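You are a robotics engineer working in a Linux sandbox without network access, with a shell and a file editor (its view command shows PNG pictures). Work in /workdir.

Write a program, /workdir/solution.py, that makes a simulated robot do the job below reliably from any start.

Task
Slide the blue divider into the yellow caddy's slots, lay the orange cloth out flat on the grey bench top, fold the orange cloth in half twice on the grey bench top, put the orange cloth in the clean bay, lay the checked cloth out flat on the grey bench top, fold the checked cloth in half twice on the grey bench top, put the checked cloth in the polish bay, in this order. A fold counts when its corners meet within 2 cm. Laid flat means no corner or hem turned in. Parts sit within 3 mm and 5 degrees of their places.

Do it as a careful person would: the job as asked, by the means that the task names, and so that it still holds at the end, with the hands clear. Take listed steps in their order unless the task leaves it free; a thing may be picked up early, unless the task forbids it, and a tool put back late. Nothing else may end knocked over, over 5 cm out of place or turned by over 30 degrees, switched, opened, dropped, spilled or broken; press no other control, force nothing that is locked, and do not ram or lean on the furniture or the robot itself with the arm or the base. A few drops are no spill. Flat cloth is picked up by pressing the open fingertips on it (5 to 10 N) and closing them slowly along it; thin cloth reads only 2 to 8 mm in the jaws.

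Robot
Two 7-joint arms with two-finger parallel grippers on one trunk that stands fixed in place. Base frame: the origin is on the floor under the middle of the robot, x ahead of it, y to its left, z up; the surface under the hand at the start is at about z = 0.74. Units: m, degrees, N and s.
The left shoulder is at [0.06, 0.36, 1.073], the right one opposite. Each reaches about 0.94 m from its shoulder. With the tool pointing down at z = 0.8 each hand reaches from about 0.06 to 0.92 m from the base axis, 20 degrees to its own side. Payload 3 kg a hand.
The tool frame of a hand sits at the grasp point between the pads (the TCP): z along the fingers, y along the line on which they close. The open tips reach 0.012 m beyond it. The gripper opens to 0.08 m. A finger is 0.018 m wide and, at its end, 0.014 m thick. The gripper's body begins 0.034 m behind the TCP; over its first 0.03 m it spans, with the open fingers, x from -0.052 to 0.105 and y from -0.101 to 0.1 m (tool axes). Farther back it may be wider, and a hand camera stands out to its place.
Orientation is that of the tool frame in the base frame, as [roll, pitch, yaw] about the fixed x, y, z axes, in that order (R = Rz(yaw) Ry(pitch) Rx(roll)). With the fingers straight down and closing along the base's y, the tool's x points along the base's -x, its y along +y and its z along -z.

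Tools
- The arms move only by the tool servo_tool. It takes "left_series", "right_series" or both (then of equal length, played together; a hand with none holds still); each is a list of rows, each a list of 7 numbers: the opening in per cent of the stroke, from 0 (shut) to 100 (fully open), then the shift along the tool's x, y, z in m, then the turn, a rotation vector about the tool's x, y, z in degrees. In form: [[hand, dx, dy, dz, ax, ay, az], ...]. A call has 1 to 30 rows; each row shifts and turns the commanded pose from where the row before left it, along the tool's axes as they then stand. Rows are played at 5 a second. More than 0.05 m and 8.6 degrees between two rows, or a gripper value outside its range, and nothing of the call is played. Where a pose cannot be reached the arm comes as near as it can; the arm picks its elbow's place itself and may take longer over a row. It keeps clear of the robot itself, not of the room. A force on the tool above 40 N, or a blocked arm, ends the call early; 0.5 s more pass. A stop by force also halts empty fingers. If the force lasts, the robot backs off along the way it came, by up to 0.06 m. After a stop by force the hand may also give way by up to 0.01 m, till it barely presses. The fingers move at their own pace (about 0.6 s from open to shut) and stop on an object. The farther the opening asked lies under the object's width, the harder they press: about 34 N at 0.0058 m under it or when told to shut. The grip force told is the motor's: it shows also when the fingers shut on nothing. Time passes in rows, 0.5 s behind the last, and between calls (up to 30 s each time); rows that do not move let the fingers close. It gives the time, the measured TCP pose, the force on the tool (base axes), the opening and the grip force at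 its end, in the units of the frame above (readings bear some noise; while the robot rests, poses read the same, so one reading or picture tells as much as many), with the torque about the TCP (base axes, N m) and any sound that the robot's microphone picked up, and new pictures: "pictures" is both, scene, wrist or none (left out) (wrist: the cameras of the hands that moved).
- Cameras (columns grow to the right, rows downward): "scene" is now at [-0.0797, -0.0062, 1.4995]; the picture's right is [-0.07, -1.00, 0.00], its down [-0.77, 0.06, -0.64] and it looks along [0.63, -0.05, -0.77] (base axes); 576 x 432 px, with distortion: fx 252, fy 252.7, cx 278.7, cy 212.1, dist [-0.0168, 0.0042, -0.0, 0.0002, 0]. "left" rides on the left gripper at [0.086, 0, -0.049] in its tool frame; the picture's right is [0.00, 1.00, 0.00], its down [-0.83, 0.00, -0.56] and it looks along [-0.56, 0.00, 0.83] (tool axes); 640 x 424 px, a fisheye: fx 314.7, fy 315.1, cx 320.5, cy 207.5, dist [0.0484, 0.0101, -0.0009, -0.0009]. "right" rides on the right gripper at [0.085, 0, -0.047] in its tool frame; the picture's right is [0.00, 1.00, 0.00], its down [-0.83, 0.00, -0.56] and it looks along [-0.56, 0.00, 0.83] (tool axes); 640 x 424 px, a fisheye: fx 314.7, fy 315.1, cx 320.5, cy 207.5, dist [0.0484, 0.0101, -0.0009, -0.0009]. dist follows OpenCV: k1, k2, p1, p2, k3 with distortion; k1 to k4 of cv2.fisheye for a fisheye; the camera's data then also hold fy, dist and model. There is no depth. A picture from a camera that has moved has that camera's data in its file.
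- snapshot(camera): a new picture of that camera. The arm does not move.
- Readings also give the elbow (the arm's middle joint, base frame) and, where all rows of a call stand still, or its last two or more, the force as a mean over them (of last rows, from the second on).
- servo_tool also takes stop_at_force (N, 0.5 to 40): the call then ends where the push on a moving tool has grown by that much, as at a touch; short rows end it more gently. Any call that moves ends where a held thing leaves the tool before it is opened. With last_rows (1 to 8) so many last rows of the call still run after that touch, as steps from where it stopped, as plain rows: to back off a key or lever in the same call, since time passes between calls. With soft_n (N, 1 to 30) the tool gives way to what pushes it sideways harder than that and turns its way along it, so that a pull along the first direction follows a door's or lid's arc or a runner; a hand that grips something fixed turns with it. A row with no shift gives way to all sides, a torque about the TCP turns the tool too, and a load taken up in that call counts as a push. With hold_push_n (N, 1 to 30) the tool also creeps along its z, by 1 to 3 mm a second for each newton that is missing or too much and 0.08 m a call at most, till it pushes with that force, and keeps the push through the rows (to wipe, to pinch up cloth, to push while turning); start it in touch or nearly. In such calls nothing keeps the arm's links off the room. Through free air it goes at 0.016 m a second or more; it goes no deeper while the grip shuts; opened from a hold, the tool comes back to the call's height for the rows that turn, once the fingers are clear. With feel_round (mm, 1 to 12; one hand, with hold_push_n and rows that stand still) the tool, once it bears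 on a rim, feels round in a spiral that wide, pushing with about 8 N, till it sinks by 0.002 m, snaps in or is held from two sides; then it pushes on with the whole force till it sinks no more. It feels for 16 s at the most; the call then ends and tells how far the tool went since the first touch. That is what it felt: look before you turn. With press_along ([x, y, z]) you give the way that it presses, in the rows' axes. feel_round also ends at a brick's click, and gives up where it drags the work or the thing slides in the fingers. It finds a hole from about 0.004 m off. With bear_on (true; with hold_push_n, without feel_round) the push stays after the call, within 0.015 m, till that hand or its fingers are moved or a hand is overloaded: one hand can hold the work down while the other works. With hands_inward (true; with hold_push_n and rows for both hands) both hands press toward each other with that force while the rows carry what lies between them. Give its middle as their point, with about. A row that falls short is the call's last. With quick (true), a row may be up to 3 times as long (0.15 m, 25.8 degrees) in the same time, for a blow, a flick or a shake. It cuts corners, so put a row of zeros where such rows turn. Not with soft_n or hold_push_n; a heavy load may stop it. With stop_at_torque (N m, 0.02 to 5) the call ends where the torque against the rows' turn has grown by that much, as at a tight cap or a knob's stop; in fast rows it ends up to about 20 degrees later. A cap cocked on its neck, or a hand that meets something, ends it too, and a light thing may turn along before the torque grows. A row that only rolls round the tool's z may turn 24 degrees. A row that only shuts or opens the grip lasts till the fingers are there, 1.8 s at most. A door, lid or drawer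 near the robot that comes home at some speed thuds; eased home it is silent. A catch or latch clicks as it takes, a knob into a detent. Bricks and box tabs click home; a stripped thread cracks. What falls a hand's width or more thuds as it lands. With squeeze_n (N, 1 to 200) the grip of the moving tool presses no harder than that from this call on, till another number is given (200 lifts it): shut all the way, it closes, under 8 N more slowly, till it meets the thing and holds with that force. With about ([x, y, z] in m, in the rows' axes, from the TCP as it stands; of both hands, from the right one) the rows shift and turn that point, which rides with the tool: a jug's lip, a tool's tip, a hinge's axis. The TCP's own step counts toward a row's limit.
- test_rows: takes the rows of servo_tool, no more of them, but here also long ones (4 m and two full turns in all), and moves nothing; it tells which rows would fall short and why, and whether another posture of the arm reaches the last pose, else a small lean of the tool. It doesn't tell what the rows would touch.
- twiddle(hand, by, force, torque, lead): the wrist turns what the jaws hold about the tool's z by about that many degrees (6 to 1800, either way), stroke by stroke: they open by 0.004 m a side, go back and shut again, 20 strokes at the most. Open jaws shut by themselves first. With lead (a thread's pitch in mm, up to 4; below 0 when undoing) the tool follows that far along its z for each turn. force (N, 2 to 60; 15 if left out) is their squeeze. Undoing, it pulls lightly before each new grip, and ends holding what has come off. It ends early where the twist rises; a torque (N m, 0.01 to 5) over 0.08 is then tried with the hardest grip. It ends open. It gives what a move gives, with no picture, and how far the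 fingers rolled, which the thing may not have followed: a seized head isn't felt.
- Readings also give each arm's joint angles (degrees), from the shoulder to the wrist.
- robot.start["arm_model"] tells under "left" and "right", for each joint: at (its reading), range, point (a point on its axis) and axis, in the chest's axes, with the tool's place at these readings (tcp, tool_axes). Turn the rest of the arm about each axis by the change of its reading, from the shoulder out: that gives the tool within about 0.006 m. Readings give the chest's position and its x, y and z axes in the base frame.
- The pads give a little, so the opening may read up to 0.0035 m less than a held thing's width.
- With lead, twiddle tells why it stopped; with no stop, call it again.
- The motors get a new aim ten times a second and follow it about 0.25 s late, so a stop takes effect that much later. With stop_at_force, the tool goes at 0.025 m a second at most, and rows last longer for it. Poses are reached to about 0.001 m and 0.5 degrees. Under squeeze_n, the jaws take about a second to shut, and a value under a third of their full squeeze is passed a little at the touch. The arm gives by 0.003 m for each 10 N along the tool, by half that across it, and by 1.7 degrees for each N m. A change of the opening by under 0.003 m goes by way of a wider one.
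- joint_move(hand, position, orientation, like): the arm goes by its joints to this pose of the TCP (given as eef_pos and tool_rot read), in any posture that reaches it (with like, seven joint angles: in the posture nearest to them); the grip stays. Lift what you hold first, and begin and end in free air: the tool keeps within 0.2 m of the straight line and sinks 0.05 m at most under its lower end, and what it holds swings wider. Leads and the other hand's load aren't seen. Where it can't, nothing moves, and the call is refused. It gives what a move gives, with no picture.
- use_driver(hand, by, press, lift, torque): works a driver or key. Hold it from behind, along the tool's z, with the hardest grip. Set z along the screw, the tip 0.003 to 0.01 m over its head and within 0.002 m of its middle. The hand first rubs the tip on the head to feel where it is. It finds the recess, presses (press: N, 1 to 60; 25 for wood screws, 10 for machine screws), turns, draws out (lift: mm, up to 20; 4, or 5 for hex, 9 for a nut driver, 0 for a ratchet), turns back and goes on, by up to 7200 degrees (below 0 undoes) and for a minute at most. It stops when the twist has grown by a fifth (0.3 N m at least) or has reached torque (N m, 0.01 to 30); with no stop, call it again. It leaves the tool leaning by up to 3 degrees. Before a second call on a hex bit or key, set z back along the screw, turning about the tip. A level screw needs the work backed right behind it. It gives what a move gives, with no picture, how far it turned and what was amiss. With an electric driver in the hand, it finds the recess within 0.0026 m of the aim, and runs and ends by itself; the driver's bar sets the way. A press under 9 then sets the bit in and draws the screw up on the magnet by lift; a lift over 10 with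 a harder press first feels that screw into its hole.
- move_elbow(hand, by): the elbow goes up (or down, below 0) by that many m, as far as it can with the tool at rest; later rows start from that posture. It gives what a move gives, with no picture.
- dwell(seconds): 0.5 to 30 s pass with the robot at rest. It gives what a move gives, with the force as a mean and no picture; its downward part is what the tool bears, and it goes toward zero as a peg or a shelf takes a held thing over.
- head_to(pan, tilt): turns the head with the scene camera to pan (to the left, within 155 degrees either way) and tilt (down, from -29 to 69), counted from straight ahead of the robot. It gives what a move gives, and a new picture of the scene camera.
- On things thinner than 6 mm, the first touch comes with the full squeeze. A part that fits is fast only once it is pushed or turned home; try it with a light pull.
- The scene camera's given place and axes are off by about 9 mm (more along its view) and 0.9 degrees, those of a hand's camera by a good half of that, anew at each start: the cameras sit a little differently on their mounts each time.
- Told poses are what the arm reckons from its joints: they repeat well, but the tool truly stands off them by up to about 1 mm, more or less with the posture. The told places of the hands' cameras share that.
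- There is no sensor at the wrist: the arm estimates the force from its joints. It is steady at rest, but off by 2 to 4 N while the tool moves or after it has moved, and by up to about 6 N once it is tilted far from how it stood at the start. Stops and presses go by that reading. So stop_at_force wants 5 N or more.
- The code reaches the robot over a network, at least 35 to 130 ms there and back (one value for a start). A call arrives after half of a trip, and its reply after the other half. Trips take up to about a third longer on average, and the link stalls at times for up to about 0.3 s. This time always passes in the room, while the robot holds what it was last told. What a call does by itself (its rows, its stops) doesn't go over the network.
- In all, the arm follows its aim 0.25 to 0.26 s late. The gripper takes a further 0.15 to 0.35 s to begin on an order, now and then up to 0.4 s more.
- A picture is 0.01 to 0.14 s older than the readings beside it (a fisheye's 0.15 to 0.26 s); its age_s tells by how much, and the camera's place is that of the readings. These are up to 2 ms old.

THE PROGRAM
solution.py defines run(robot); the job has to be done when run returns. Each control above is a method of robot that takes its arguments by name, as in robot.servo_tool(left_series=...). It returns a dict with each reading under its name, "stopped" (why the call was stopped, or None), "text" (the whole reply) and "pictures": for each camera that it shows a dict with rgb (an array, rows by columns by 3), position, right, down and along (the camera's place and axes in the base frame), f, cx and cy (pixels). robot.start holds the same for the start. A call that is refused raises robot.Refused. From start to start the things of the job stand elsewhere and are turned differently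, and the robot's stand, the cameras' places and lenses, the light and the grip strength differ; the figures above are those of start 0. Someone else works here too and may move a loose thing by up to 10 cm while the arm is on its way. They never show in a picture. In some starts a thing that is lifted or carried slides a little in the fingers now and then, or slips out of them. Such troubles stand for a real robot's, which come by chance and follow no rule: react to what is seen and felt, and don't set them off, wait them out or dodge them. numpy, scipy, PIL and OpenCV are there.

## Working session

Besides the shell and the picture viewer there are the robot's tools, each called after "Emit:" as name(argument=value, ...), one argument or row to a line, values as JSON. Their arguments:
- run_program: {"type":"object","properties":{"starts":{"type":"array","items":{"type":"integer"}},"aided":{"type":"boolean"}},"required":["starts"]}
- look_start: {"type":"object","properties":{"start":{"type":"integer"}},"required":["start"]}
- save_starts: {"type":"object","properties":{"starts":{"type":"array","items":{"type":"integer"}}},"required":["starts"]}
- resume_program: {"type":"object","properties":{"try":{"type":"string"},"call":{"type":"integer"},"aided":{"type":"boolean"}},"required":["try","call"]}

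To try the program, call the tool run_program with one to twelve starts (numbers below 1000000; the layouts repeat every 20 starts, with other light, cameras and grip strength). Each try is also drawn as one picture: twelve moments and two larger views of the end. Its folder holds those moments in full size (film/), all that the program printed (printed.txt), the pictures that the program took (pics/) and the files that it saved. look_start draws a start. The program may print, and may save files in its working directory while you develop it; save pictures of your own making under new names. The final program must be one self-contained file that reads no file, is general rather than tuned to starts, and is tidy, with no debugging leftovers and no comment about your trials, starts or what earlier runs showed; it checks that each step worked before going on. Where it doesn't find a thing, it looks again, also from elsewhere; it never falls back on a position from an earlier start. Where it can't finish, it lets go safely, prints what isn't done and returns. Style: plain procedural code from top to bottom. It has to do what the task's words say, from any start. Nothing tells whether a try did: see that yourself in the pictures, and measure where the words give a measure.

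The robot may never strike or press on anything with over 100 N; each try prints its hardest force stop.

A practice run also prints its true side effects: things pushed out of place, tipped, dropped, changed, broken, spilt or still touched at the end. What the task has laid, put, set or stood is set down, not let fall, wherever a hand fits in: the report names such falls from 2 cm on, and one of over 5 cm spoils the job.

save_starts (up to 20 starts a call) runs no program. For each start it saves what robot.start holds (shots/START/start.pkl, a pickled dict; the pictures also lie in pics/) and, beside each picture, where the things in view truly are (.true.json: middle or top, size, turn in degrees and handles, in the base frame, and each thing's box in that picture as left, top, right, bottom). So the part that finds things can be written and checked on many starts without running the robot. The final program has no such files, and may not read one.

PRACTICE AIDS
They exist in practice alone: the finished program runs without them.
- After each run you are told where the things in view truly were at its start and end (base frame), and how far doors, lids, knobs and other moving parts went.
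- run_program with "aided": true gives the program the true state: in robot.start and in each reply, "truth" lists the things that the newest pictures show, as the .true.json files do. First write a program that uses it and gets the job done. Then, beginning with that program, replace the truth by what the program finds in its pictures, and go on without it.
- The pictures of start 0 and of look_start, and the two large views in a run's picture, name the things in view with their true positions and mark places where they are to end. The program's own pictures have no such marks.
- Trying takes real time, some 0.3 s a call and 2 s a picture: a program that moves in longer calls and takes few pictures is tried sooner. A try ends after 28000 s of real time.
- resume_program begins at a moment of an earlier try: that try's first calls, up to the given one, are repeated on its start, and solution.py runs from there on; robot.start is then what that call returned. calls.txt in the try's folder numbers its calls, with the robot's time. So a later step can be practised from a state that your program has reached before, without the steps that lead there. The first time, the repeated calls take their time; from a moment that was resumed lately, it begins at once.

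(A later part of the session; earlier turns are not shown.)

```bash
cd /workdir; cat src/50_handling.py; cat src/70_fold.py
```

```text
# ---------------------------------------------------------------- handling cloth
# A hold is (place, heading, lean); holds come in a dict by hand.

def lane():
    """The y along which the left hand lays cloth down, clear of the caddy."""
    return W["caddy"][1] - 0.255


def free_at(hand, xy, heading, lean=0.0):
    """Whether the hand reaches the bench there, clear of the wall and the caddy."""
    reach = np.linalg.norm(xy - 0.2 * np.sin(np.radians(lean)) * toward(heading) - SHOULDER[hand])
    if not 0.30 < reach < 0.805 or abs(heading - MID_HEADING[hand]) > 125 or xy[0] < W["front"] + 0.02:
        return False
    body = [[a, b] for a in (-0.112, -0.03, 0.052) for b in (-0.10, -0.05, 0, 0.05, 0.10) if a > -0.1 or abs(b) < 0.06]
    body = xy + np.array(body) @ spin(heading)[:2, :2].T
    return body[:, 1].min() > W["wall"] + 0.015 and (np.abs(by_caddy(body)) - CADDY[:2] / 2).max(1).min() > 0.003


def leans(gap):
    """How far the left and the right hand lean apart to keep their wrists clear, with the fingers this far apart."""
    both = max(0.205 - gap, 0) / 0.2
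    left = max(both / 2, min(both, 0.26))
    return np.degrees(np.arcsin([left, both - left]))


def spot_near(outline, tip, heading, fingers):
    """The place on the cloth nearest to one of its tips; with fingers, both open fingertips stand on the cloth there."""
    grid = tip + np.mgrid[-0.045:0.046:0.003, -0.045:0.046:0.003].reshape(2, -1).T
    finger = (PINCH / 2 + 0.007) * toward(heading + 90)
    lack = 4 * (0.014 - depth_in(outline, grid)).clip(0)
    for side in (-1, 1):
        lack += 1.25 * fingers * (0.004 - depth_in(outline, grid + side * finger)).clip(0)
    return grid[np.argmin(np.linalg.norm(grid - tip, axis=1) + lack)]


def pair_holds(a, b):
    """Holds for both hands at these places, the fingers closing across the line between them; None if out of reach."""
    left, right = (a, b) if a[1] > b[1] else (b, a)
    heading, gap = bearing(right - left), np.linalg.norm(right - left)
    if gap < 0.09 or not bearing(left - SHOULDER["left"]) - 118 < heading < bearing(right - SHOULDER["right"]) - 60:
        return None
    holds = {"left": (left, heading, leans(gap)[0]), "right": (right, heading + 180, leans(gap)[1])}
    return holds if all(free_at(hand, *holds[hand]) for hand in HANDS) else None


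def tip_holds(outline, a, b, fingers):
    return pair_holds(*(spot_near(outline, tip, bearing(b - a), fingers) for tip in (a, b)))


def gap_of(holds):
    return np.linalg.norm(holds["left"][0] - holds["right"][0])


def touch(holds, opening, level=0.0):
    """Sets the open fingertips on the cloth, which lies at this level over the bench."""
    for hand in holds:
        W["opening"][hand] = opening
    ways = {hand: [above(xy, level + height, *turn) for height in (0.07, 0.025)] for hand, (xy, *turn) in holds.items()}
    if not travel({hand: ways.get(hand, resting(hand)) for hand in HANDS}, height=0.07 + level):
        return False
    move({hand: [above(xy, level + height, *turn) for height in (0.009, 0.004, 0.001)] for hand, (xy, *turn) in holds.items()}, step=0.009, rest=1)
    say("touch", holds)  #DEV
    return True


def pinch(holds, opening, press=PRESS, pinned=(0.0, 0.0), level=0.0):
    """Presses the open fingertips on the cloth and closes them slowly along it. True if each hand has some.

    With pinned, the finger on that side stays where it is.
    """
    if not touch(holds, opening, level):
        return False
    start, gap = {hand: pose(hand) for hand in holds}, opening
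    for _ in range(4):
        gaps = [gap, *np.linspace(gap, 0, int(gap / 0.005) + 2), 0, 0]
        creep = [np.array([*np.multiply(pinned, opening - g) / 2, -press - 0.0002 * (i % 2), 0, 0, 0]) for i, g in enumerate([gap, *gaps[:-1]])]
        if not play({hand: [start[hand] + shift for shift in creep] for hand in holds}, gaps, True, squeeze_n=30):
            break
        gap, press = min(gap, max(width(hand) for hand in holds)), 0.8 * press
    say("pinch", holds)  #DEV
    if held(holds):
        return True
    let_go(holds)
    return False


def slide(holds, shift, turn=0.0):
    """Draws the cloth along the bench under the pressing fingertips, and turns it about their middle."""
    if touch(holds, 0.02):
        down = {hand: raised(pose(hand), -0.7 * PRESS) for hand in holds}
        middle = np.mean([p[:2] for p in down.values()], axis=0)
        move({hand: [np.array([*(middle + t * shift + spin(t * turn)[:2, :2] @ (p[:2] - middle)), p[2], p[3] + t * turn, *p[4:]])
                     for t in (0, 0, 0.25, 0.5, 0.75, 1)] for hand, p in down.items()}, step=0.02, rest=1, pressing=True)
        say("slid", holds)  #DEV
        move({hand: raised(pose(hand), 0.03) for hand in holds}, step=0.015)


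def abreast(gap, x, y, height, tilt=0.0, heading=-90.0):
    """Poses for both hands side by side, the left one at x, y; with tilt the fingers point toward the robot."""
    return {"left": above([x, y], height, heading, leans(gap)[0], -tilt),
            "right": above([x, y] + gap * toward(heading), height, heading + 180, leans(gap)[1], tilt)}


def carry(gap, course, **options):
    """Takes both hands side by side through a course. True if they still hold the cloth."""
    return move({hand: [abreast(gap, *stop)[hand] for stop in course] for hand in HANDS}, **options) and held(HANDS)


def hoist(hands, height):
    return move({hand: raised(pose(hand), height) for hand in hands}, step=0.025) and held(hands)


def set_down(hands):
    """Brings whatever the hands still hold back over the bench, lowers it and lets go."""
    say("SET DOWN", hands)  #DEV
    if any(held([hand]) for hand in hands):
        inward = max(0.0, W["front"] + 0.25 - min(pose(hand)[0] for hand in hands))
        upright = {hand: pose(hand) * [1, 1, 1, 1, 1, 0] + [inward, 0, 0.02, 0, 0, 0] for hand in hands}
        move({hand: [p, above(p[:2], 0.03, *p[3:])] for hand, p in upright.items()}, step=0.03)
    let_go(hands)


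def draw_in(gap, length, course):
    """Lets the held cloth down before the bench's edge and draws it in over that edge, which smooths it."""
    out, y, lean = W["front"] - 0.035, lane(), leans(gap)[0]
    fine = carry(gap, [(out, y, length, 45 - 0.8 * lean), (out, y, 0.045 + 0.0006 * lean, 45 - 0.8 * lean)], rest=1)
    say("out")  #DEV
    if fine and carry(gap, course, step=0.025):
        say("laid")  #DEV
        let_go(HANDS, 0.03)
        return True
    set_down(HANDS)
    return False


# ---------------------------------------------------------------- folding and putting away
# A fold is made by lifting the cloth along its middle, so that it hangs in two halves, and laying it down again.

def crease_holds(corners, insets=(0.018, 0.018)):
    """Holds for both hands at the middles of the left and the right side."""
    left, right = (corners[0] + corners[3]) / 2, (corners[1] + corners[2]) / 2
    inward = unit(right - left)
    return pair_holds(left + insets[0] * inward, right - insets[1] * inward)


def lift_crease(holds, opening, press, least):
    """Pinches the cloth into a ridge and lifts it by that. True if both hands have it.

    A ridge that is too thin lacks a layer, one that is too thick is no clean crease: it is smoothed out again.
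    """
    opening += W["chance"].uniform(-0.001, 0.001)
    if not holds or not pinch(holds, opening, press):
        return False
    cl(W["name"], "gathered", "left")  #DEV
    if not all(least < width(hand) < 0.0055 for hand in HANDS):
        play({hand: [raised(pose(hand), -0.002 - 0.0002 * (i % 2)) for i in range(10)] for hand in HANDS}, np.linspace(0.01, opening + 0.014, 10), True)
        move({hand: raised(pose(hand), 0.03) for hand in HANDS}, step=0.01)
        log("RESTORED")  #DEV
        return False
    if hoist(HANDS, CLOTH / 2):
        say("hoisted")  #DEV
        return True
    set_down(HANDS)
    return False


def folded(outline, size, ahead, slack):
    """The corners of the cloth, if it lies as a rectangle of this size with its layers on each other within the slack."""
    if outline is None:
        return None
    corners, blunt, stray = measure(outline, size, ahead)
    excess = sides_of(corners) - np.tile(size[::-1], 2)
    fine = (excess < np.tile(slack[::-1], 2)).all() and excess.min() > -0.016 and blunt < 0.014 and stray < 0.011
    log("FOLDED", fine, "blunt %.0f stray %.0f" % (1000 * blunt, 1000 * stray), "quad", np.round(1000 * sides_of(corners)), "PAIRS", pairs(W["name"]))  #DEV
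    return corners if fine else None


def as_strip(name):
    return folded(look_at(name), np.array([CLOTH, CLOTH / 2]), 35, [0.014, 0.006])


def fold_first(name, corners):
    """Halves the flat cloth and leaves it aslant, so that both hands reach across it. Gives its corners."""
    holds = crease_holds(corners)
    if not lift_crease(holds, 0.047, PRESS, 0.0015):
        return None
    gap, course = gap_of(holds), []
    pivot = np.array([max(W["front"] + 0.10, 0.435), lane() - gap - 0.02])
    for turn, height in ((0, 0.025), (18, 0.015), (36, 0.012), (55, 0.01)):
        spot = pivot + (gap + 0.02) * toward(90 - turn)
        too_far = max(0.0, np.linalg.norm(spot - SHOULDER["left"]) - 0.785)
        course.append((*spot, height, -np.degrees(too_far / 0.2), -90 - turn))
    W["seen"][name] = pivot + [0.08, 0.13]
    return as_strip(name) if draw_in(gap, CLOTH / 2, course) else None


def fold_second(name, corners):
    """Halves the cloth again, across its first crease. Gives its corners: the hems lie left and near."""
    end = max(W["front"] + 0.17, 0.45)
    for _ in range(4):
        holds = crease_holds(corners, (0.02, 0.016))
        if lift_crease(holds, 0.044, 0.005, 0.0028):
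            W["seen"][name] = np.array([end - 0.05, lane() - gap_of(holds) / 2])
            if not draw_in(gap_of(holds), CLOTH / 2, [(end - 0.06, lane(), 0.03), (end, lane(), 0.018)]):
                return None
            return folded(look_at(name), np.full(2, CLOTH / 2), 0, [0.008, 0.014])
        corners = as_strip(name)
        if corners is None:
            return None
    return None


def take_folded(name, corners):
    """Pins the folded cloth with one fingertip and pushes its last crease up against that finger with the other.

    Gives the direction from that crease to the hems, if all layers are in the fingers.
    """
    for _ in range(3):
        inward, depth, opening = unit(corners[3] - corners[0]), 0.03, 0.036
        heading = wrap(bearing(inward) - 90, -90, 180)
        spot = corners[0] + 0.043 * unit(corners[1] - corners[0]) + (depth - opening / 2) * inward
        if pinch({"left": (spot, heading, 0.0, 1.5 * toward(heading + 90) @ inward)}, opening, 0.003, inward):
            cl(name, "edge", "left")  #DEV
            if 0.003 < width("left") < 0.0075:
                return inward
            let_go(["left"])
        corners = folded(look_at(name), np.full(2, CLOTH / 2), 0, [0.008, 0.014])
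        if corners is None:
            return None
    return None


def stow(name, bay, corners):
    """Lays the folded cloth into its bay: it is drawn in over the caddy's rim, which keeps its layers together."""
    middle = W["bay"][bay]
    find_caddy(view_from("left", lens_at(*in_caddy(0), 1.15, -90)))
    inward = take_folded(name, corners)
    if inward is None:
        return False
    along, sense, length, start = middle + np.copysign(0.016, middle), -np.sign(middle), 0.12, pose("left")

    def over(across, height):
        return above(in_caddy(along, sense * across), height, W["caddy"][2] - 180 * (middle > 0))

    peel = [above(start[:2] + part * length * inward, height, start[3]) for part, height in ((0.3, 0.65 * length), (0.7, length + 0.02))]
    if not (move({"left": peel}, step=0.02, rest=1) and held(["left"])):
        set_down(["left"])
        return False
    move({"left": [raised(pose("left"), 0.08), over(-0.165, length + 0.10), over(-0.165, length + 0.038)]}, step=0.03, rest=2)
    say("over bay", ["left"]); cl(name, "hang", "left")  #DEV
    arc = [over(-0.098 + (length - 0.018) * np.sin(a), CADDY[2] + (length - 0.018) * np.cos(a)) for a in (0, 0.4, 0.8, 1.2)]
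    move({"left": [*arc, over(length - 0.095, 0.04), over(length - 0.066, 0.016)]}, step=0.015)
    say("in bay", ["left"])  #DEV
    grip(["left"], 0.035)
    move({"left": raised(pose("left"), 0.10)}, step=0.02)
    W["seen"][name] = in_caddy(middle)
    return stowed(name, bay)


def stowed(name, bay):
    """Looks whether the cloth lies folded, wholly inside its bay."""
    outline, _ = cloth_in(view_from("left", lens_at(*in_caddy(W["bay"][bay]), 1.05, -90)), name, 0.011)
    cl(name, "stowed")  #DEV
    if outline is None:
        return False
    points = by_caddy(outline) - [W["bay"][bay], 0]
    sides = np.array(cv2.minAreaRect(points.astype(np.float32))[1])
    log("STOWED", np.round(1000 * sides), "out", np.round(1000 * np.abs(points).max(0)), "area %.2f" % (4 * area_of(outline) / CLOTH ** 2), "PAIRS", pairs(name))  #DEV
    return np.abs(points).max() < 0.103 and sides.max() < 0.165 and area_of(outline) > 0.78 * (CLOTH / 2) ** 2


def put_away(name, bay):
    """Lays the cloth flat, folds it twice and stows it; after a step that fails it begins afresh."""
    W["name"] = name  #DEV
    while True:
        corners = lay_flat(name)
        if corners is None:
            return False
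        for fold in (fold_first, fold_second):
            log(fold.__name__.upper(), name, corners is not None)  #DEV
            corners = None if corners is None else fold(name, corners)
        if corners is not None and stow(name, bay, corners):
            return True
```

```bash
cd /workdir; cat src/60_flat.py; cat src/90_run.py; cat dev/x26.py; cat dev/aid.py
```

```text
# ---------------------------------------------------------------- laying a cloth flat

def stretch(holds, opening, most):
    """Pinches the cloth with both hands, lifts it and draws it taut, at most this wide. Gives the gap between the hands."""
    if not pinch(holds, opening):
        return None
    if hoist(HANDS, 0.08) and carry(gap_of(holds), [(0.58, lane(), 0.27)], step=0.035):
        end = max(lane() - max(gap_of(holds), most), W["wall"] + 0.13)
        move({"right": above([0.58, end], 0.27, 90)}, step=0.004, stop_at_force=6)
        say("taut %.3f" % (lane() - pose("right")[1]))  #DEV
        if held(HANDS):
            return lane() - pose("right")[1] - 0.004
    set_down(HANDS)
    return None


def lay_away(name, gap):
    """Lays the held cloth down away from the robot. Gives the direction in which it trails."""
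    W["seen"][name] = np.array([0.58, lane() - gap / 2])
    return np.array([-1.0, 0.0]) if draw_in(gap, 0.25, [(0.63, lane(), 0.03), (0.69, lane(), 0.01)]) else None


def lay_toward(name, gap):
    """Lays the cloth down toward the robot by the held hem, and lets that hem fall open over the bench's edge."""
    edge, y = W["front"] + 0.012, lane()
    course = [(0.80, y, 0.27, -35), (0.79, y, 0.25, -35), (0.63, y, 0.20, -15), (edge + 0.09, y, 0.06, 25), (edge, y, 0.04, 45)]
    W["seen"][name] = np.array([edge + 0.1, y - gap / 2])
    if carry(gap, course[:2], rest=1) and carry(gap, course[2:], step=0.03):
        say("at edge")  #DEV
        grip(HANDS, 0.035)
        move({hand: pose(hand) + [0.06, 0, 0.08, 0, 0, 0] for hand in HANDS}, step=0.03)
        carry(gap, [(edge + 0.22, y, 0.14, 0)])
    else:
        set_down(HANDS)


def draw_out(name, outline, tips):
    """Lets the cloth hang from one of its tips and draws it out on the bench. Gives the direction in which it trails."""
    centre = centre_of(outline)
    for tip in [*tips, centre, *W["chance"].permutation(outline)[:20]]:
        across = bearing(centre - tip)
        for heading in sorted((wrap(across + turn, 55) for turn in (0, 180, 90, -90)), key=lambda h: abs(h - 60)):
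            spot = spot_near(outline, tip, heading, True)
            if free_at("right", spot, heading):
                log("draw", np.round(spot, 3), round(heading))  #DEV
                start, end = W["wall"] + 0.16, lane() - 0.01
                course = [above([0.52 + 0.07 * t, start + t * (end - start)], height, 90) for t, height in ((0, 0.33), (0.4, 0.25), (0.8, 0.12), (1, 0.012))]
                if not pinch({"right": (spot, heading, 0.0)}, PINCH + 0.01):
                    return None
                fine = hoist(["right"], 0.22) and move({"right": course[0]}, rest=1) and move({"right": course[1:]}, step=0.035)
                (let_go if fine else set_down)(["right"])
                W["seen"][name] = pose("right")[:2] - [0.03, 0.13]
                return np.array([0.0, -1.0])
    fetch(name)
    return None


def fetch(name):
    """Brings a cloth that lies in or beside the caddy back onto the free bench, with the left hand."""
    for along, across in ((0, 0), (0, 0.25), (0.1, -0.2)):
        outline, _ = cloth_in(view_from("left", lens_at(*in_caddy(along, across), 1.15, -90)), name, 0.01)
        if outline is not None:
            break
    else:
        return False
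    spot = by_caddy(centre_of(outline) + W["chance"].normal(0, 0.012, 2))
    if (np.abs(spot) < CADDY[:2] / 2).all():
        spot = np.copysign(np.clip(np.abs(spot), [0.07, 0], [0.15, 0.045]), spot)
    elif (np.abs(spot) < CADDY[:2] / 2 + 0.05).all():
        side = np.argmax(np.abs(spot) - CADDY[:2] / 2)
        spot[side] = np.copysign(CADDY[side] / 2 + 0.05, spot[side])
    heading, spot, goal = W["caddy"][2] - 180 * (spot[0] > 0), in_caddy(*spot), [0.56, lane() - 0.10]
    free = [h for h in (-90, 0, -180, 60) if free_at("left", spot, h)]
    log("fetch", np.round(spot, 3), free)  #DEV
    if pinch({"left": (spot, free[0] if free else heading, 0.0)}, 0.055, level=0.0 if free else 0.011):
        move({"left": [raised(pose("left"), 0.30), above(goal, 0.30, -90), above(goal, 0.03, -90)]}, step=0.03)
        let_go(["left"])
        W["seen"][name] = np.array(goal)
    return True


def clear_away(name):
    """Moves this cloth to the far right, out of the space in which the other one is folded."""
    goal = np.array([0.77, W["wall"] + 0.10])
    for _ in range(3):
        outline = look_at(name)
        if outline is None or not ((outline[:, 0] < 0.78) & (outline[:, 1] > W["wall"] + 0.25)).any():
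            return
        spot = np.clip(centre_of(outline), [0, W["wall"] + 0.125], [0.81, W["caddy"][1] - 0.21])
        if pinch({"right": (spot, 0.0, 0.0)}, 0.06):
            move({"right": [above(spot, 0.19, 0), above(goal, 0.19, -80), above(goal, 0.035, -80)]})
            let_go(["right"])
            W["seen"][name] = goal


def best_holds(outline, trail, doubt):
    """Holds at the two tips that are most likely the ends of one hem; with doubt, chance has a part in the choice."""
    tips, pairs, fingers = tips_of(outline, trail), [], W["chance"].random() < 0.5
    for i, (a, likely_a) in enumerate(tips):
        for b, likely_b in tips[:i]:
            apart, beside = np.linalg.norm(a - b), (outline - a) @ toward(bearing(b - a) + 90)
            score = likely_a + likely_b + 5 * min(apart, CLOTH) - 15 * max(0, apart - CLOTH - 0.015) - 12 * min(beside.max(), -beside.min())
            pairs.append((score + doubt * W["chance"].normal(), a, b))
    for score, a, b in sorted(pairs, key=lambda pair: -pair[0])[:12]:
        holds = tip_holds(outline, a, b, fingers) if score > 0.4 else None
        if holds:
            log("pair score %.2f" % score, "fingers", fingers, np.round(a, 3), np.round(b, 3), "off true", off_true([a, b]))  #DEV
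            return holds
    return None


def smooth(name, outline, tips, doubt):
    """Lays the nearly open cloth down afresh by its best hem, or first turns that hem within reach. False if no hem will do."""
    lack = CLOTH - sides_of(tips)
    cost = (lack - 0.008).clip(0) + [0.003, 0.009, 0, 0.009] + doubt * W["chance"].normal(0, 0.02, 4)
    log("hems", np.round(lack * 1000), np.round(cost * 1000))  #DEV
    for k in [k for k in np.argsort(cost) if abs(lack[k]) < 0.045]:
        a, b = tips[k], tips[(k + 1) % 4]
        along = unit(b - a)
        inward = 0.033 * toward(bearing(along) - 90)
        holds = pair_holds(a + 0.018 * along + inward, b - 0.018 * along + inward)
        if holds:
            log("hem", k, "off true", off_true([a, b]))  #DEV
            gap = stretch(holds, 0.046, CLOTH - 0.03)
            if gap:
                lay_toward(name, gap)
            return True
        centre, goal = centre_of(outline), np.array([0.58, lane() - 0.12])
        holds = pair_holds(centre + 0.105 * toward(-64), centre - 0.105 * toward(-64))
        if holds:
            log("turn", k)  #DEV
            slide(holds, goal - centre, -np.clip(wrap(bearing(along) + 95, 80, 180), 0, 85))
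            W["seen"][name] = goal
            return True
    return False


def lies_flat(outline, leeway):
    """The cloth's corners, if it lies as a whole square with no corner or hem turned in."""
    corners, blunt, stray = measure(outline, np.full(2, CLOTH))
    log("   flat? blunt %.1f stray %.1f" % (1000 * blunt, 1000 * stray), np.round(1000 * sides_of(corners)), "true", off_true(corners))  #DEV
    whole = area_of(outline) > 0.95 * CLOTH ** 2 and np.abs(sides_of(corners) - CLOTH).max() < 0.012 + leeway
    return corners if whole and max(blunt, stray) < 0.0085 + leeway else None


def lay_flat(name):
    """Spreads the cloth until it lies flat where both hands can fold it. Gives its corners."""
    trail, best, stalled, lost = None, 0.0, 0, 0
    while W["now"]["clock"] < PATIENCE and lost < 3:
        outline = look_at(name)
        if outline is None or centre_of(outline)[1] > W["caddy"][1] - 0.13:
            lost += not fetch(name)
            continue
        share, tips = area_of(outline) / CLOTH ** 2, own_corners(outline, rectangle_around(outline, np.full(2, CLOTH)))
        log("state", name, "share %.2f" % share, "stalled", stalled, "open", (truth(name + " cloth") or {}).get("lies_open"))  #DEV
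        holds = tip_holds(outline, tips[0], tips[1], False) if share > 0.65 and outline[:, 0].min() < W["front"] + 0.005 else None
        if holds:
            log("slide")  #DEV
            shift = np.array([max(W["front"] + 0.05, 0.415) + CLOTH - tips[:2, 0].mean(), 0])
            slide(holds, shift)
            W["seen"][name] = W["seen"][name] + shift
            continue
        corners = lies_flat(outline, 0.0005 * min(stalled, 5)) if share > 0.9 else None
        if corners is not None and crease_holds(corners):
            return corners
        stalled = 0 if share > best + 0.03 else stalled + 1
        best = max(best, share)
        if share > 0.72 and stalled % 5 < 4 and smooth(name, outline, tips, 0.12 * min(stalled, 4)):
            trail = None
            continue
        holds = best_holds(outline, trail, 0.2 * min(stalled, 4)) if stalled < 4 or share > 0.72 else None
        if holds:
            gap = stretch(holds, PINCH, 0.35)
            trail = lay_away(name, gap) if gap else None
        else:
            tips = sorted(tips_of(outline, trail), key=lambda tip: -tip[1] + 0.3 * W["chance"].normal())
            trail, best, stalled = draw_out(name, outline, [tip for tip, _ in tips]), 0.0, 0
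    return None


# ---------------------------------------------------------------- the job

def work():
    """Does the steps in their order. Gives what is left undone, if anything."""
    if not survey():
        return "everything: the caddy was not found"
    if not fit_divider():
        return "the divider and both cloths"
    say("DIVIDER DONE")  #DEV
    W["name"] = "checked"  #DEV
    clear_away("checked")
    if not put_away("orange", "clean"):
        return "the orange cloth and the checked cloth"
    say("ORANGE DONE")  #DEV
    if not put_away("checked", "polish"):
        return "the checked cloth"
    say("CHECKED DONE")  #DEV
    return None


def run(robot):
    robot = Spy(robot)  #DEV
    W.update(robot=robot, now=robot.start, sunk={}, seen={}, opening=dict.fromkeys(HANDS, STROKE), chance=np.random.default_rng(0),
             mount={camera: np.zeros(6) for camera in ("scene", *HANDS)}, divider=(np.zeros(3), np.eye(3)))
    undone = work()
    if "caddy" in W:
        travel({hand: raised(resting(hand), 0.08) for hand in HANDS})
    print("Not done: " + undone if undone else "Done.")
def stroke(start, gap, press, stride=0.005, dither=0.0002):
    gaps=[gap,*np.linspace(gap,0,int(gap/stride)+2),0,0]
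    for h in start: W["opening"][h]=gap
    return play({h:[raised(start[h],-press[h]-dither*(i%2)) for i in range(len(gaps))] for h in start}, gaps, True, squeeze_n=30)
def attempt(name,hem=0.024,crease=0.010,pr=0.005,op=0.044,lift=0.025,drag=0.03,op2=0.04,up=0.004,finish=True,look=False):
    corners=np.array([[0.5946, -0.0028], [0.6687, -0.1099], [0.4485, -0.2688], [0.3661, -0.1595]])
    if look: corners=measure(look_at(name),np.array([CLOTH,CLOTH/2]),35)[0]
    log("TRY",OVER)
    holds=crease_holds(corners,(hem,crease)); gap=gap_of(holds); heading=holds["left"][1]
    touch(holds,op); start={h:pose(h) for h in HANDS}
    W["opening"]["left"]=op2; move({"left":raised(start["left"],up)})
    stroke({"right":start["right"]},op,dict(right=pr)); say("RESULT"); cl(name,"gathered")
    shift=np.array([*(drag*toward(heading)),0,0,0,0])
    move({"left":[raised(start["left"],up),raised(start["left"]+shift,up)],"right":[raised(start["right"],lift),raised(start["right"]+shift,lift)]},step=0.012,rest=1)
    say("DRAGGED"); cl(name,"dragged","left")
    stroke({"left":start["left"]+shift},op2,dict(left=-up),0.008); say("CLOSED"); cl(name,"closed","left")
    move({h:raised(start[h]+shift,0.06) for h in HANDS},step=0.025,rest=1)
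    say("LIFTED"); cl(name,"lifted","left"); log("PAIRS",pairs(name)[:2])
    if finish and 0.003<width("left")<0.0055:
        end=max(W["front"]+0.17,0.45); hoist(HANDS,CLOTH/2-0.06); say("hoisted"); cl(name,"hang","left")
        W["seen"][name]=np.array([end-0.05,lane()-gap/2])
        draw_in(gap,CLOTH/2,[(end-0.06,lane(),0.03),(end,lane(),0.018)])
        folded(look_at(name),np.full(2,CLOTH/2),0,[0.008,0.014])
def run(robot):
    name=resume(robot); W["opening"].update(left=STROKE,right=STROKE)
    attempt(name,**OVER)

import time
STARTS={0: [0.543, 0.2934, 0.9866], 1: [0.4734, 0.2556, 1.0824], 2: [0.5218, 0.212, 1.0417], 3: [0.5691, 0.2068, 1.0203], 4: [0.5251, 0.1282, 0.9927], 5: [0.6208, 0.2337, 1.0762], 6: [0.5815, 0.1917, 0.9908], 7: [0.5793, 0.2485, 0.992], 8: [0.5557, 0.1659, 1.095], 9: [0.6393, 0.2428, 1.0041], 10: [0.4792, 0.0734, 0.9965], 11: [0.6127, 0.2671, 1.0768], 12: [0.5164, 0.1738, 1.0063], 13: [0.5843, 0.2169, 1.0846], 14: [0.6298, 0.282, 1.0693], 15: [0.5476, 0.2002, 1.0675], 16: [0.5257, 0.1527, 0.9993], 17: [0.534, 0.1495, 1.0515], 18: [0.5488, 0.2823, 1.0899], 19: [0.6439, 0.2283, 1.0689]}
LOG=open("log.txt","w")
T0=time.time()
def log(*a):
    print(*a,file=LOG,flush=True)
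def start_no():
    p=np.array(W["robot"].start["left_eef_pos"])
    return min(STARTS,key=lambda i:np.linalg.norm(p-STARTS[i]))
TR={}
def note(r):
    if r and r.get("truth"):
        for o in r["truth"]: TR[o["name"]]=o
def truth(name):
    t=TR.get(name)
    if name=="blue divider" and t: return (t["centre"],t["yaw"],t["tilt"])
    if name=="yellow wiper caddy" and not t: return {"centre":None}
    return t
class Spy:
    def __init__(s,r):
        s.r=r; s.start=r.start; s.Refused=r.Refused; s.n=0; note(r.start)
    def __getattr__(s,k):
        f=getattr(s.r,k)
        def g(**kw):
            out=f(**kw); s.n+=1; note(out)
            if out.get("stopped") and "as much as was asked" not in out["stopped"]: log("   STOP call",s.n,out["stopped"][:150])
            return out
        return g

def say(tag="",hands=("left","right")):
    n = W["now"]
    log(tag, "#%d t=%.0f(%.0f)" % (W["robot"].n,n["clock"],time.time()-T0), *["| %s %s F%s w%.1f" % (h[0].upper(), np.round(n[h + "_eef_pos"],4).tolist(), n[h + "_wrist_force"], 1000*n[h + "_grip_width"]) for h in hands], "elb %.2f" % (n["right_elbow"][1]-W.get("wall",0)), np.round(n["right_joint angles"]).astype(int).tolist())
def cl(name,tag="",cam=None):
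    if cam and TR: photo(cam)
    t = truth(name+" cloth")
    if not t: return
    c=np.array(t["own_corners"])
    log("   ",tag, name[:3], np.round(c*1000).astype(int).tolist(), "open",t["lies_open"], "top",t["top_z"],"sides",np.round(1000*np.linalg.norm(c-np.roll(c,-1,0),axis=1)).astype(int).tolist())
    return c
SHOT=[0]
def snapshot_log(name,outline):
    import pickle
    SHOT[0]+=1
    say("look%02d"%SHOT[0],[])
    cl(name,"seen")
    x0,y0=W["front"]-0.03,W["wall"]
    v,_=top_view(W["picture"],(x0,x0+0.56),(y0,y0+0.72),BENCH+0.003,0.0015)
    v=np.clip(balanced(v)*130,0,255).astype(np.uint8)[:,:,::-1].copy()
    px=lambda p:(int((p[1]-y0)/0.0015),int((p[0]-x0)/0.0015))
    if outline is not None:
        for p in outline[::3]: cv2.circle(v,px(p),0,(255,255,0),-1)
    t=truth(name+" cloth")
    if t:
        for p in t["own_corners"]: cv2.circle(v,px(p),3,(0,255,255),1)
    cv2.imwrite("top%02d.png"%SHOT[0],v[::-1,::-1])
    pickle.dump(dict(name=name,outline=outline,truth=t,call=W["robot"].n,W={k:W[k] for k in ("front","wall","caddy","mount","picture")}),open("top%02d.pkl"%SHOT[0],"wb"))
def tr(name=None):
    return np.array(truth((name or W["name"])+" cloth")["own_corners"])
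def off_true(points):
    if not truth(W["name"]+" cloth"): return None
    return np.round(1000*np.linalg.norm(tr()[None,:,:2]-np.array(points)[:,None],axis=2).min(1))
def pairs(name):
    if not truth(name+" cloth"): return None
    t=tr(name); return np.round(np.sort([np.linalg.norm(p-q) for k,p in enumerate(t) for q in t[:k]])*1000)

PATIENCE=850
```

```bash
cd /workdir; cat src/20_vision.py
```

```text
# ---------------------------------------------------------------- seeing

def photo(camera):
    return W["robot"].snapshot(camera=camera)["pictures"][camera] | {"name": camera}


def view_from(hand, goal):
    """A picture by this hand from this pose, with both hands open and the other one out of the way."""
    W["opening"].update(left=STROKE, right=STROKE)
    goals = {other: resting(other) for other in HANDS} | {hand: goal}
    if not travel(goals, rest=2):
        for other in HANDS:
            travel({other: resting(other)})
        travel(goals, rest=2)
    return photo(hand)


def placed(picture, mount=None):
    """The camera's place and axes, corrected for how it sits on its mount (mm, degrees)."""
    mount = W["mount"][picture["name"]] if mount is None else mount
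    axes = np.stack([picture["right"], picture["down"], picture["along"]], 1)
    return picture["position"] + axes @ mount[:3] / 1000, axes @ Rotation.from_rotvec(mount[3:], degrees=True).as_matrix()


def bend(picture, angle):
    """How far from the picture's middle, in focal lengths, a ray at this angle to the axis shows."""
    k = picture["dist"]
    if picture["model"] == "fisheye":
        return angle * np.polyval([k[3], k[2], k[1], k[0], 1], angle ** 2)
    slope = np.tan(np.minimum(angle, 1.1))
    return slope * np.polyval([k[4], k[1], k[0], 1], slope ** 2)


def project(picture, points):
    eye, axes = placed(picture)
    d = (points - eye) @ axes
    across = np.linalg.norm(d[..., :2], axis=-1) + 1e-9
    flat = d[..., :2] * (bend(picture, np.arctan2(across, d[..., 2])) / across)[..., None]
    return flat * [picture["f"], picture["fy"]] + [picture["cx"], picture["cy"]]


def sights(picture, pixels):
    """Unit rays through these pixels, in the camera's axes."""
    flat = (pixels - [picture["cx"], picture["cy"]]) / [picture["f"], picture["fy"]]
    radius = np.linalg.norm(flat, axis=-1) + 1e-9
    angles = np.linspace(0, 1.5, 1500)
    angle = np.interp(radius, bend(picture, angles), angles)
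    return np.column_stack([flat * (np.sin(angle) / radius)[:, None], np.cos(angle)])


def on_level(picture, rays, z):
    eye, axes = placed(picture)
    d = rays @ axes.T
    return eye[:2] + d[:, :2] * ((z - eye[2]) / np.minimum(d[:, 2], -1e-3))[:, None]


def balanced(rgb):
    """The colours as floats, scaled so that the prevailing grey is 1 in each of them."""
    some = rgb[::4, ::4].reshape(-1, 3).astype(np.float32)
    total = some.sum(1, keepdims=True)
    grey = some[(np.abs(some / total.clip(1) - 1 / 3).max(1) < 0.12) & (total[:, 0] > 90)]
    return cv2.GaussianBlur(rgb / (np.median(grey, axis=0) if len(grey) else np.float32(100)), (0, 0), 0.7)


def blobs(mask, least):
    """The connected parts of a mask with at least so many pixels, the largest first."""
    count, labels, stats, _ = cv2.connectedComponentsWithStats(mask.astype(np.uint8))
    areas = stats[:, cv2.CC_STAT_AREA]
    return [labels == i for i in sorted(range(1, count), key=lambda i: -areas[i]) if areas[i] >= least]


def rim_of(mask):
    rims, _ = cv2.findContours(mask.astype(np.uint8), cv2.RETR_EXTERNAL, cv2.CHAIN_APPROX_NONE)
    return max(rims, key=len)[:, 0]


def filled(mask):
    return cv2.fillPoly(np.zeros(mask.shape, np.uint8), [rim_of(mask)], 1) > 0


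def grown(mask, by):
    return cv2.dilate(mask.astype(np.uint8), cv2.getStructuringElement(cv2.MORPH_ELLIPSE, (2 * by + 1,) * 2)) > 0


def sample(image, pixels):
    pixels = pixels.astype(np.float32)
    return cv2.remap(np.ascontiguousarray(image, np.float32), pixels[..., 0], pixels[..., 1], cv2.INTER_LINEAR)


def edge_sights(picture, mask, tone, count):
    """Rays along the mask's rim, through the places where the tone changes most steeply."""
    rim = rim_of(mask).astype(float)
    along = np.roll(rim, -3, 0) - np.roll(rim, 3, 0)
    out = along[:, ::-1] * [-1, 1] / np.linalg.norm(along, axis=1, keepdims=True).clip(1e-6)
    inside = np.flatnonzero(((rim > 4) & (rim < np.array(mask.shape[::-1]) - 5)).all(1))
    pick = inside[::max(1, len(inside) // count)]
    if len(pick) < 10:
        return np.zeros((0, 3))
    offsets = np.arange(-3, 3.01, 0.25)
    across = sample(tone, rim[pick, None] + offsets[:, None] * out[pick, None])
    fall = (np.diff(across, axis=1) * (across[:, -1:] - across[:, :1])).sum(2)
    fall = (fall - 0.4 * fall.max(1, keepdims=True)).clip(0) + 1e-9
    return sights(picture, rim[pick] + (fall @ (offsets[1:] - 0.125) / fall.sum(1))[:, None] * out[pick])


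def middle_of(picture, mask, z):
    return on_level(picture, sights(picture, np.column_stack([columns, rows])[::5]), z).mean(0)


def top_view(picture, x_range, y_range, z, cell):
    """The picture laid on a level plane: rows run along x, columns along y. Also where it shows that plane."""
    x, y = np.meshgrid(np.arange(*x_range, cell), np.arange(*y_range, cell), indexing="ij")
    pixels = project(picture, np.stack([x, y, np.full_like(x, z)], -1))
    clear = np.zeros(picture["rgb"].shape[:2], np.float32)
    clear[3:-3, 3:-3] = 1
    if picture["model"] == "fisheye":
        # The hand's own open fingers and palm.
        for side in (-1, 1):
            finger = np.array([[70, 70], [185, 70], [280, 160], [330, 160], [330, 260], [70, 260]]) * [side, 1]
            cv2.fillPoly(clear, [(finger + [picture["cx"], picture["cy"]]).astype(np.int32)], 0)
        clear[int(picture["cy"]) + 150:] = 0
    return sample(picture["rgb"], pixels), sample(clear, pixels) > 0.99


# ---------------------------------------------------------------- the caddy and the divider in pictures

def caddy_marks(picture):
    """The caddy's outline and its labels, as (picture, part, rays)."""
    tone = balanced(picture["rgb"])
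    value = (tone[..., 0] + tone[..., 1]) / 2 - tone[..., 2]
    yellow = (value > 0.45 * (tone.mean(2) + 0.05)) & (tone[..., 1] > 0.6 * tone[..., 0])
    parts = blobs(yellow, 600)
    if not parts:
        return []
    marks = []
    for part in parts[:2]:
        if part.sum() > 0.3 * parts[0].sum():
            whole = filled(part)
            marks.append((picture, "caddy", edge_sights(picture, whole, tone - tone.mean(2, keepdims=True), 160)))
            labels = blobs(whole & ~yellow & (tone[..., 2] > 0.8) & (tone[..., 0] > 0.8), 200)
            for label in labels[:2]:
                if label.sum() > 0.2 * labels[0].sum():
                    marks.append((picture, "label", edge_sights(picture, filled(label), tone, 80)))
    return [mark for mark in marks if len(mark[2])]


def divider_marks(picture, near, within):
    """The outline of the blue thing that shows within so many metres of a point."""
    tone = balanced(picture["rgb"])
    blueness = (tone[..., 2] - tone[..., :2].max(2)) / (tone.mean(2) + 0.1)
    for part in blobs(blueness > 0.17, 150):
        middle = middle_of(picture, part, near[2])
        placed_well = within == np.inf or (np.linalg.norm(middle - near[:2]) < within and middle[0] > W["front"])
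        if placed_well and np.percentile(blueness[part], 90) > 0.35:
            rays = edge_sights(picture, filled(part), tone - tone.mean(2, keepdims=True), 400)
            return [(picture, "divider", rays)] if len(rays) else []
    return []


def box(middle, axes, size):
    signs = np.array([[a, b, c] for a in (-1, 1) for b in (-1, 1) for c in (-1, 1)])
    return middle + (signs * size / 2) @ axes.T


def caddy_shell():
    """Points that span the caddy's outside, about the middle of its foot: its corners and its foot are rounded."""
    return np.array([[*((CADDY[:2] / 2 - 0.009 + (0.009 - inset) * toward(angle)) * [a, b]), z]
                     for z, inset in ((0, 0.004), (0.023, 0), (CADDY[2], 0)) for angle in (0, 45, 90) for a in (-1, 1) for b in (-1, 1)])


def misfit(eye, rays, corners):
    """The angle by which each ray passes outside the convex body with these corners."""
    d = corners - eye
    d /= np.linalg.norm(d, axis=1, keepdims=True)
    ahead = unit(d.mean(0))
    side = np.cross(ahead, [0.6, 0.8, 0.0])
    flat = np.column_stack([d @ side, d @ np.cross(ahead, side)]) / (d @ ahead).clip(0.02)[:, None]
    ring = d[cv2.convexHull(flat.astype(np.float32), returnPoints=False)[:, 0]]
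    normals = np.cross(ring, np.roll(ring, -1, 0))
    normals /= (np.linalg.norm(normals, axis=1) + 1e-12)[:, None] * np.where(normals @ ahead > 0, -1, 1)[:, None]
    return (rays @ normals.T).max(1)


def fit(marks, mounts=(0,) * 12, caddy=(0,) * 3, divider=(0,) * 6):
    """Fits the hand cameras' mounts, the caddy and the divider to the marks and gives the median misfit in pixels.

    The other arguments tell how far each number is likely to be off (mm, degrees); 0 holds it fixed.
    """
    slack = np.array([*mounts, *caddy, *divider], float)
    free, shell = slack > 0, caddy_shell()

    def state(values):
        x = np.zeros(len(slack))
        x[free] = values
        middle, axes = W["divider"]
        return {"mount": W["mount"] | {"left": W["mount"]["left"] + x[:6], "right": W["mount"]["right"] + x[6:12]},
                "caddy": W["caddy"] + x[12:15] / [1000, 1000, 1],
                "divider": (middle + axes @ x[15:18] / 1000, axes @ Rotation.from_rotvec(x[18:], degrees=True).as_matrix())}

    def errors(values):
        s = state(values)
        middle, axes = np.array([*s["caddy"][:2], FLOOR]), spin(s["caddy"][2])
        bodies = {"caddy": [middle + [0, 0, BENCH - FLOOR] + shell @ axes.T],
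                  "label": [box(middle + end * BAY * axes[:, 0], axes, LABEL) for end in (-1, 1)],
                  "divider": [box(*s["divider"], DIVIDER)]}
        out = []
        for picture, part, rays in marks:
            eye, turn = placed(picture, s["mount"][picture["name"]])
            out.append(picture["f"] * np.min([misfit(eye, rays @ turn.T, body) for body in bodies[part]], axis=0))
        return np.concatenate(out)

    def softened(values, scale):
        e = errors(values)
        return np.concatenate([np.sign(e) * scale * np.sqrt(np.log1p((e / scale) ** 2)), 2 * values / slack[free]])

    values = np.zeros(free.sum())
    for scale in (10.0, 2.5, 0.7):
        values = least_squares(softened, values, args=(scale,), max_nfev=15, xtol=1e-4, ftol=1e-4).x
    error = np.median(np.abs(errors(values)))
    W.update(state(values))
    return error


def guess_caddy(marks):
    """Takes the caddy's place roughly from its outline in one picture."""
    points = np.vstack([on_level(picture, rays, BENCH + 0.04) for picture, part, rays in marks if part == "caddy"])
    middle, (a, b), angle = cv2.minAreaRect(points.astype(np.float32))
    W["caddy"] = np.array([*middle, wrap(angle if a > b else angle + 90, 0, 180)])


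def find_caddy(picture):
    """Brings the caddy's place up to date, in case it has been moved. False if the picture does not show it well."""
    marks, before = caddy_marks(picture), W["caddy"]
    for afresh in (False, True) if any(part == "caddy" for _, part, _ in marks) else ():
        if afresh:
            guess_caddy(marks)
        if fit(marks, caddy=(50, 50, 20)) < 1.2:
            if np.abs(W["caddy"] - before)[:2].max() > 0.004: log("CADDY MOVED", np.round(before, 4), np.round(W["caddy"], 4))  #DEV
            return True
    log("NO CADDY")  #DEV
    W["caddy"] = before
    return False


def in_caddy(along, across=0.0):
    """A point given in the caddy's own axes."""
    return W["caddy"][:2] + spin(W["caddy"][2])[:2, :2] @ [along, across]


def by_caddy(points):
    """Points of the base frame in the caddy's own axes."""
    return (points - W["caddy"][:2]) @ spin(W["caddy"][2])[:2, :2]


def word_shape(ink):
    """The inked part of an image at a standard size, fit for correlating."""
    x, y, w, h = cv2.boundingRect((ink > 0.5 * ink.max()).astype(np.uint8))
    shape = cv2.GaussianBlur(cv2.resize(ink[y:y + max(h, 1), x:x + max(w, 1)], (100, 20), interpolation=cv2.INTER_AREA), (0, 0), 1.5)
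    return unit(shape - shape.mean() + 1e-9)


def read_labels(pictures):
    """Which end of the caddy each bay is at, from the words on their labels."""
    words = {bay: word_shape(cv2.putText(np.zeros((100, 400), np.uint8), bay.upper(), (20, 75), cv2.FONT_HERSHEY_SIMPLEX, 2.5, 255, 8).astype(np.float32))
             for bay in ("clean", "polish")}
    vote = 0.0
    for picture in pictures:
        for end in (-1, 1):
            a, b = np.meshgrid(np.linspace(0.017, -0.017, 68), np.linspace(0.056, -0.056, 224), indexing="ij")
            spots = W["caddy"][:2] + np.stack([a + end * BAY, b], -1) @ spin(W["caddy"][2])[:2, :2].T
            grey = sample(picture["rgb"].mean(2), project(picture, np.dstack([spots, np.full_like(a, FLOOR)])))
            seen = word_shape((np.percentile(grey, 75) - grey).clip(0))
            like = {bay: max((word * seen).sum(), (word * seen[::-1, ::-1]).sum()) for bay, word in words.items()}
            vote += end * (like["clean"] - like["polish"])
    log("labels", round(vote, 2))  #DEV
    W["bay"] = {"clean": np.copysign(BAY, vote), "polish": -np.copysign(BAY, vote)}


def find_bench_edges(picture):
    """The bench's front edge and its right edge, behind which a wall stands."""
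    x, y = W["caddy"][:2]
    cell = 0.002
    view, clear = top_view(picture, (x - 0.36, x + 0.25), (y - 1.0, y - 0.13), BENCH, cell)
    shade = np.log(cv2.GaussianBlur(view, (0, 0), 1.0) + 5)
    step = np.where(clear[6:] & clear[:-6], (shade[6:] - shade[:-6]).mean(2), 0)
    front = np.argmax(np.percentile(step[:170, -200:], 30, axis=1)) + 3
    step = np.where(clear[:, 6:] & clear[:, :-6], np.linalg.norm(shade[:, 6:] - shade[:, :-6], axis=2), 0)
    side = np.argmax(np.percentile(step[front + 5:front + 200, :-130], 30, axis=0)) + 3
    W["front"], W["wall"] = x - 0.36 + front * cell, y - 1.0 + side * cell


def survey():
    """Finds the caddy and the bench's edges, and learns from them how the hand cameras sit."""
    marks = caddy_marks(W["robot"].start["pictures"]["scene"] | {"name": "scene"})
    for pan, tilt in ((15, 50), (45, 45), (-30, 45)):
        if not marks:
            W["now"] = W["robot"].head_to(pan=pan, tilt=tilt)
            marks = caddy_marks(photo("scene"))
    if not marks:
        return False
    guess_caddy(marks)
    fit(marks, caddy=(50, 50, 20))
    x, y = W["caddy"][:2]
    tour = [(lens_at(x, y + 0.08, 1.22, 0), lens_at(x - 0.05, y - 0.40, 1.27, 0)),
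            (lens_at(x - 0.13, y + 0.10, 1.08, -60, -10), lens_at(x - 0.05, y - 0.36, 1.12, 60, -5)),
            (lens_at(x + 0.08, y + 0.02, 1.03, -90), lens_at(x + 0.05, y - 0.42, 1.00, 100, 10)),
            (lens_at(x - 0.01, y + 0.01, 1.13, -170), None)]
    pictures = []
    for left, right in tour:
        travel({"left": left, "right": resting("right") if right is None else right}, rest=2)
        pictures += [photo(hand) for hand in (HANDS if right is not None else ["left"])]
    marks = [mark for picture in pictures for mark in caddy_marks(picture)]
    if not marks:
        return False
    error = fit(marks, mounts=(6, 6, 6, 0.6, 0.6, 0.6) * 2, caddy=(50, 50, 20))
    find_bench_edges(pictures[1])
    read_labels(pictures[::2])
    log("survey", round(error, 2), np.round(W["caddy"], 4), "true", truth("yellow wiper caddy")["centre"], "front %.3f wall %.3f" % (W["front"], W["wall"]), W["bay"], np.round(W["mount"]["left"], 1), np.round(W["mount"]["right"], 1))  #DEV
    return error < 1.5
```

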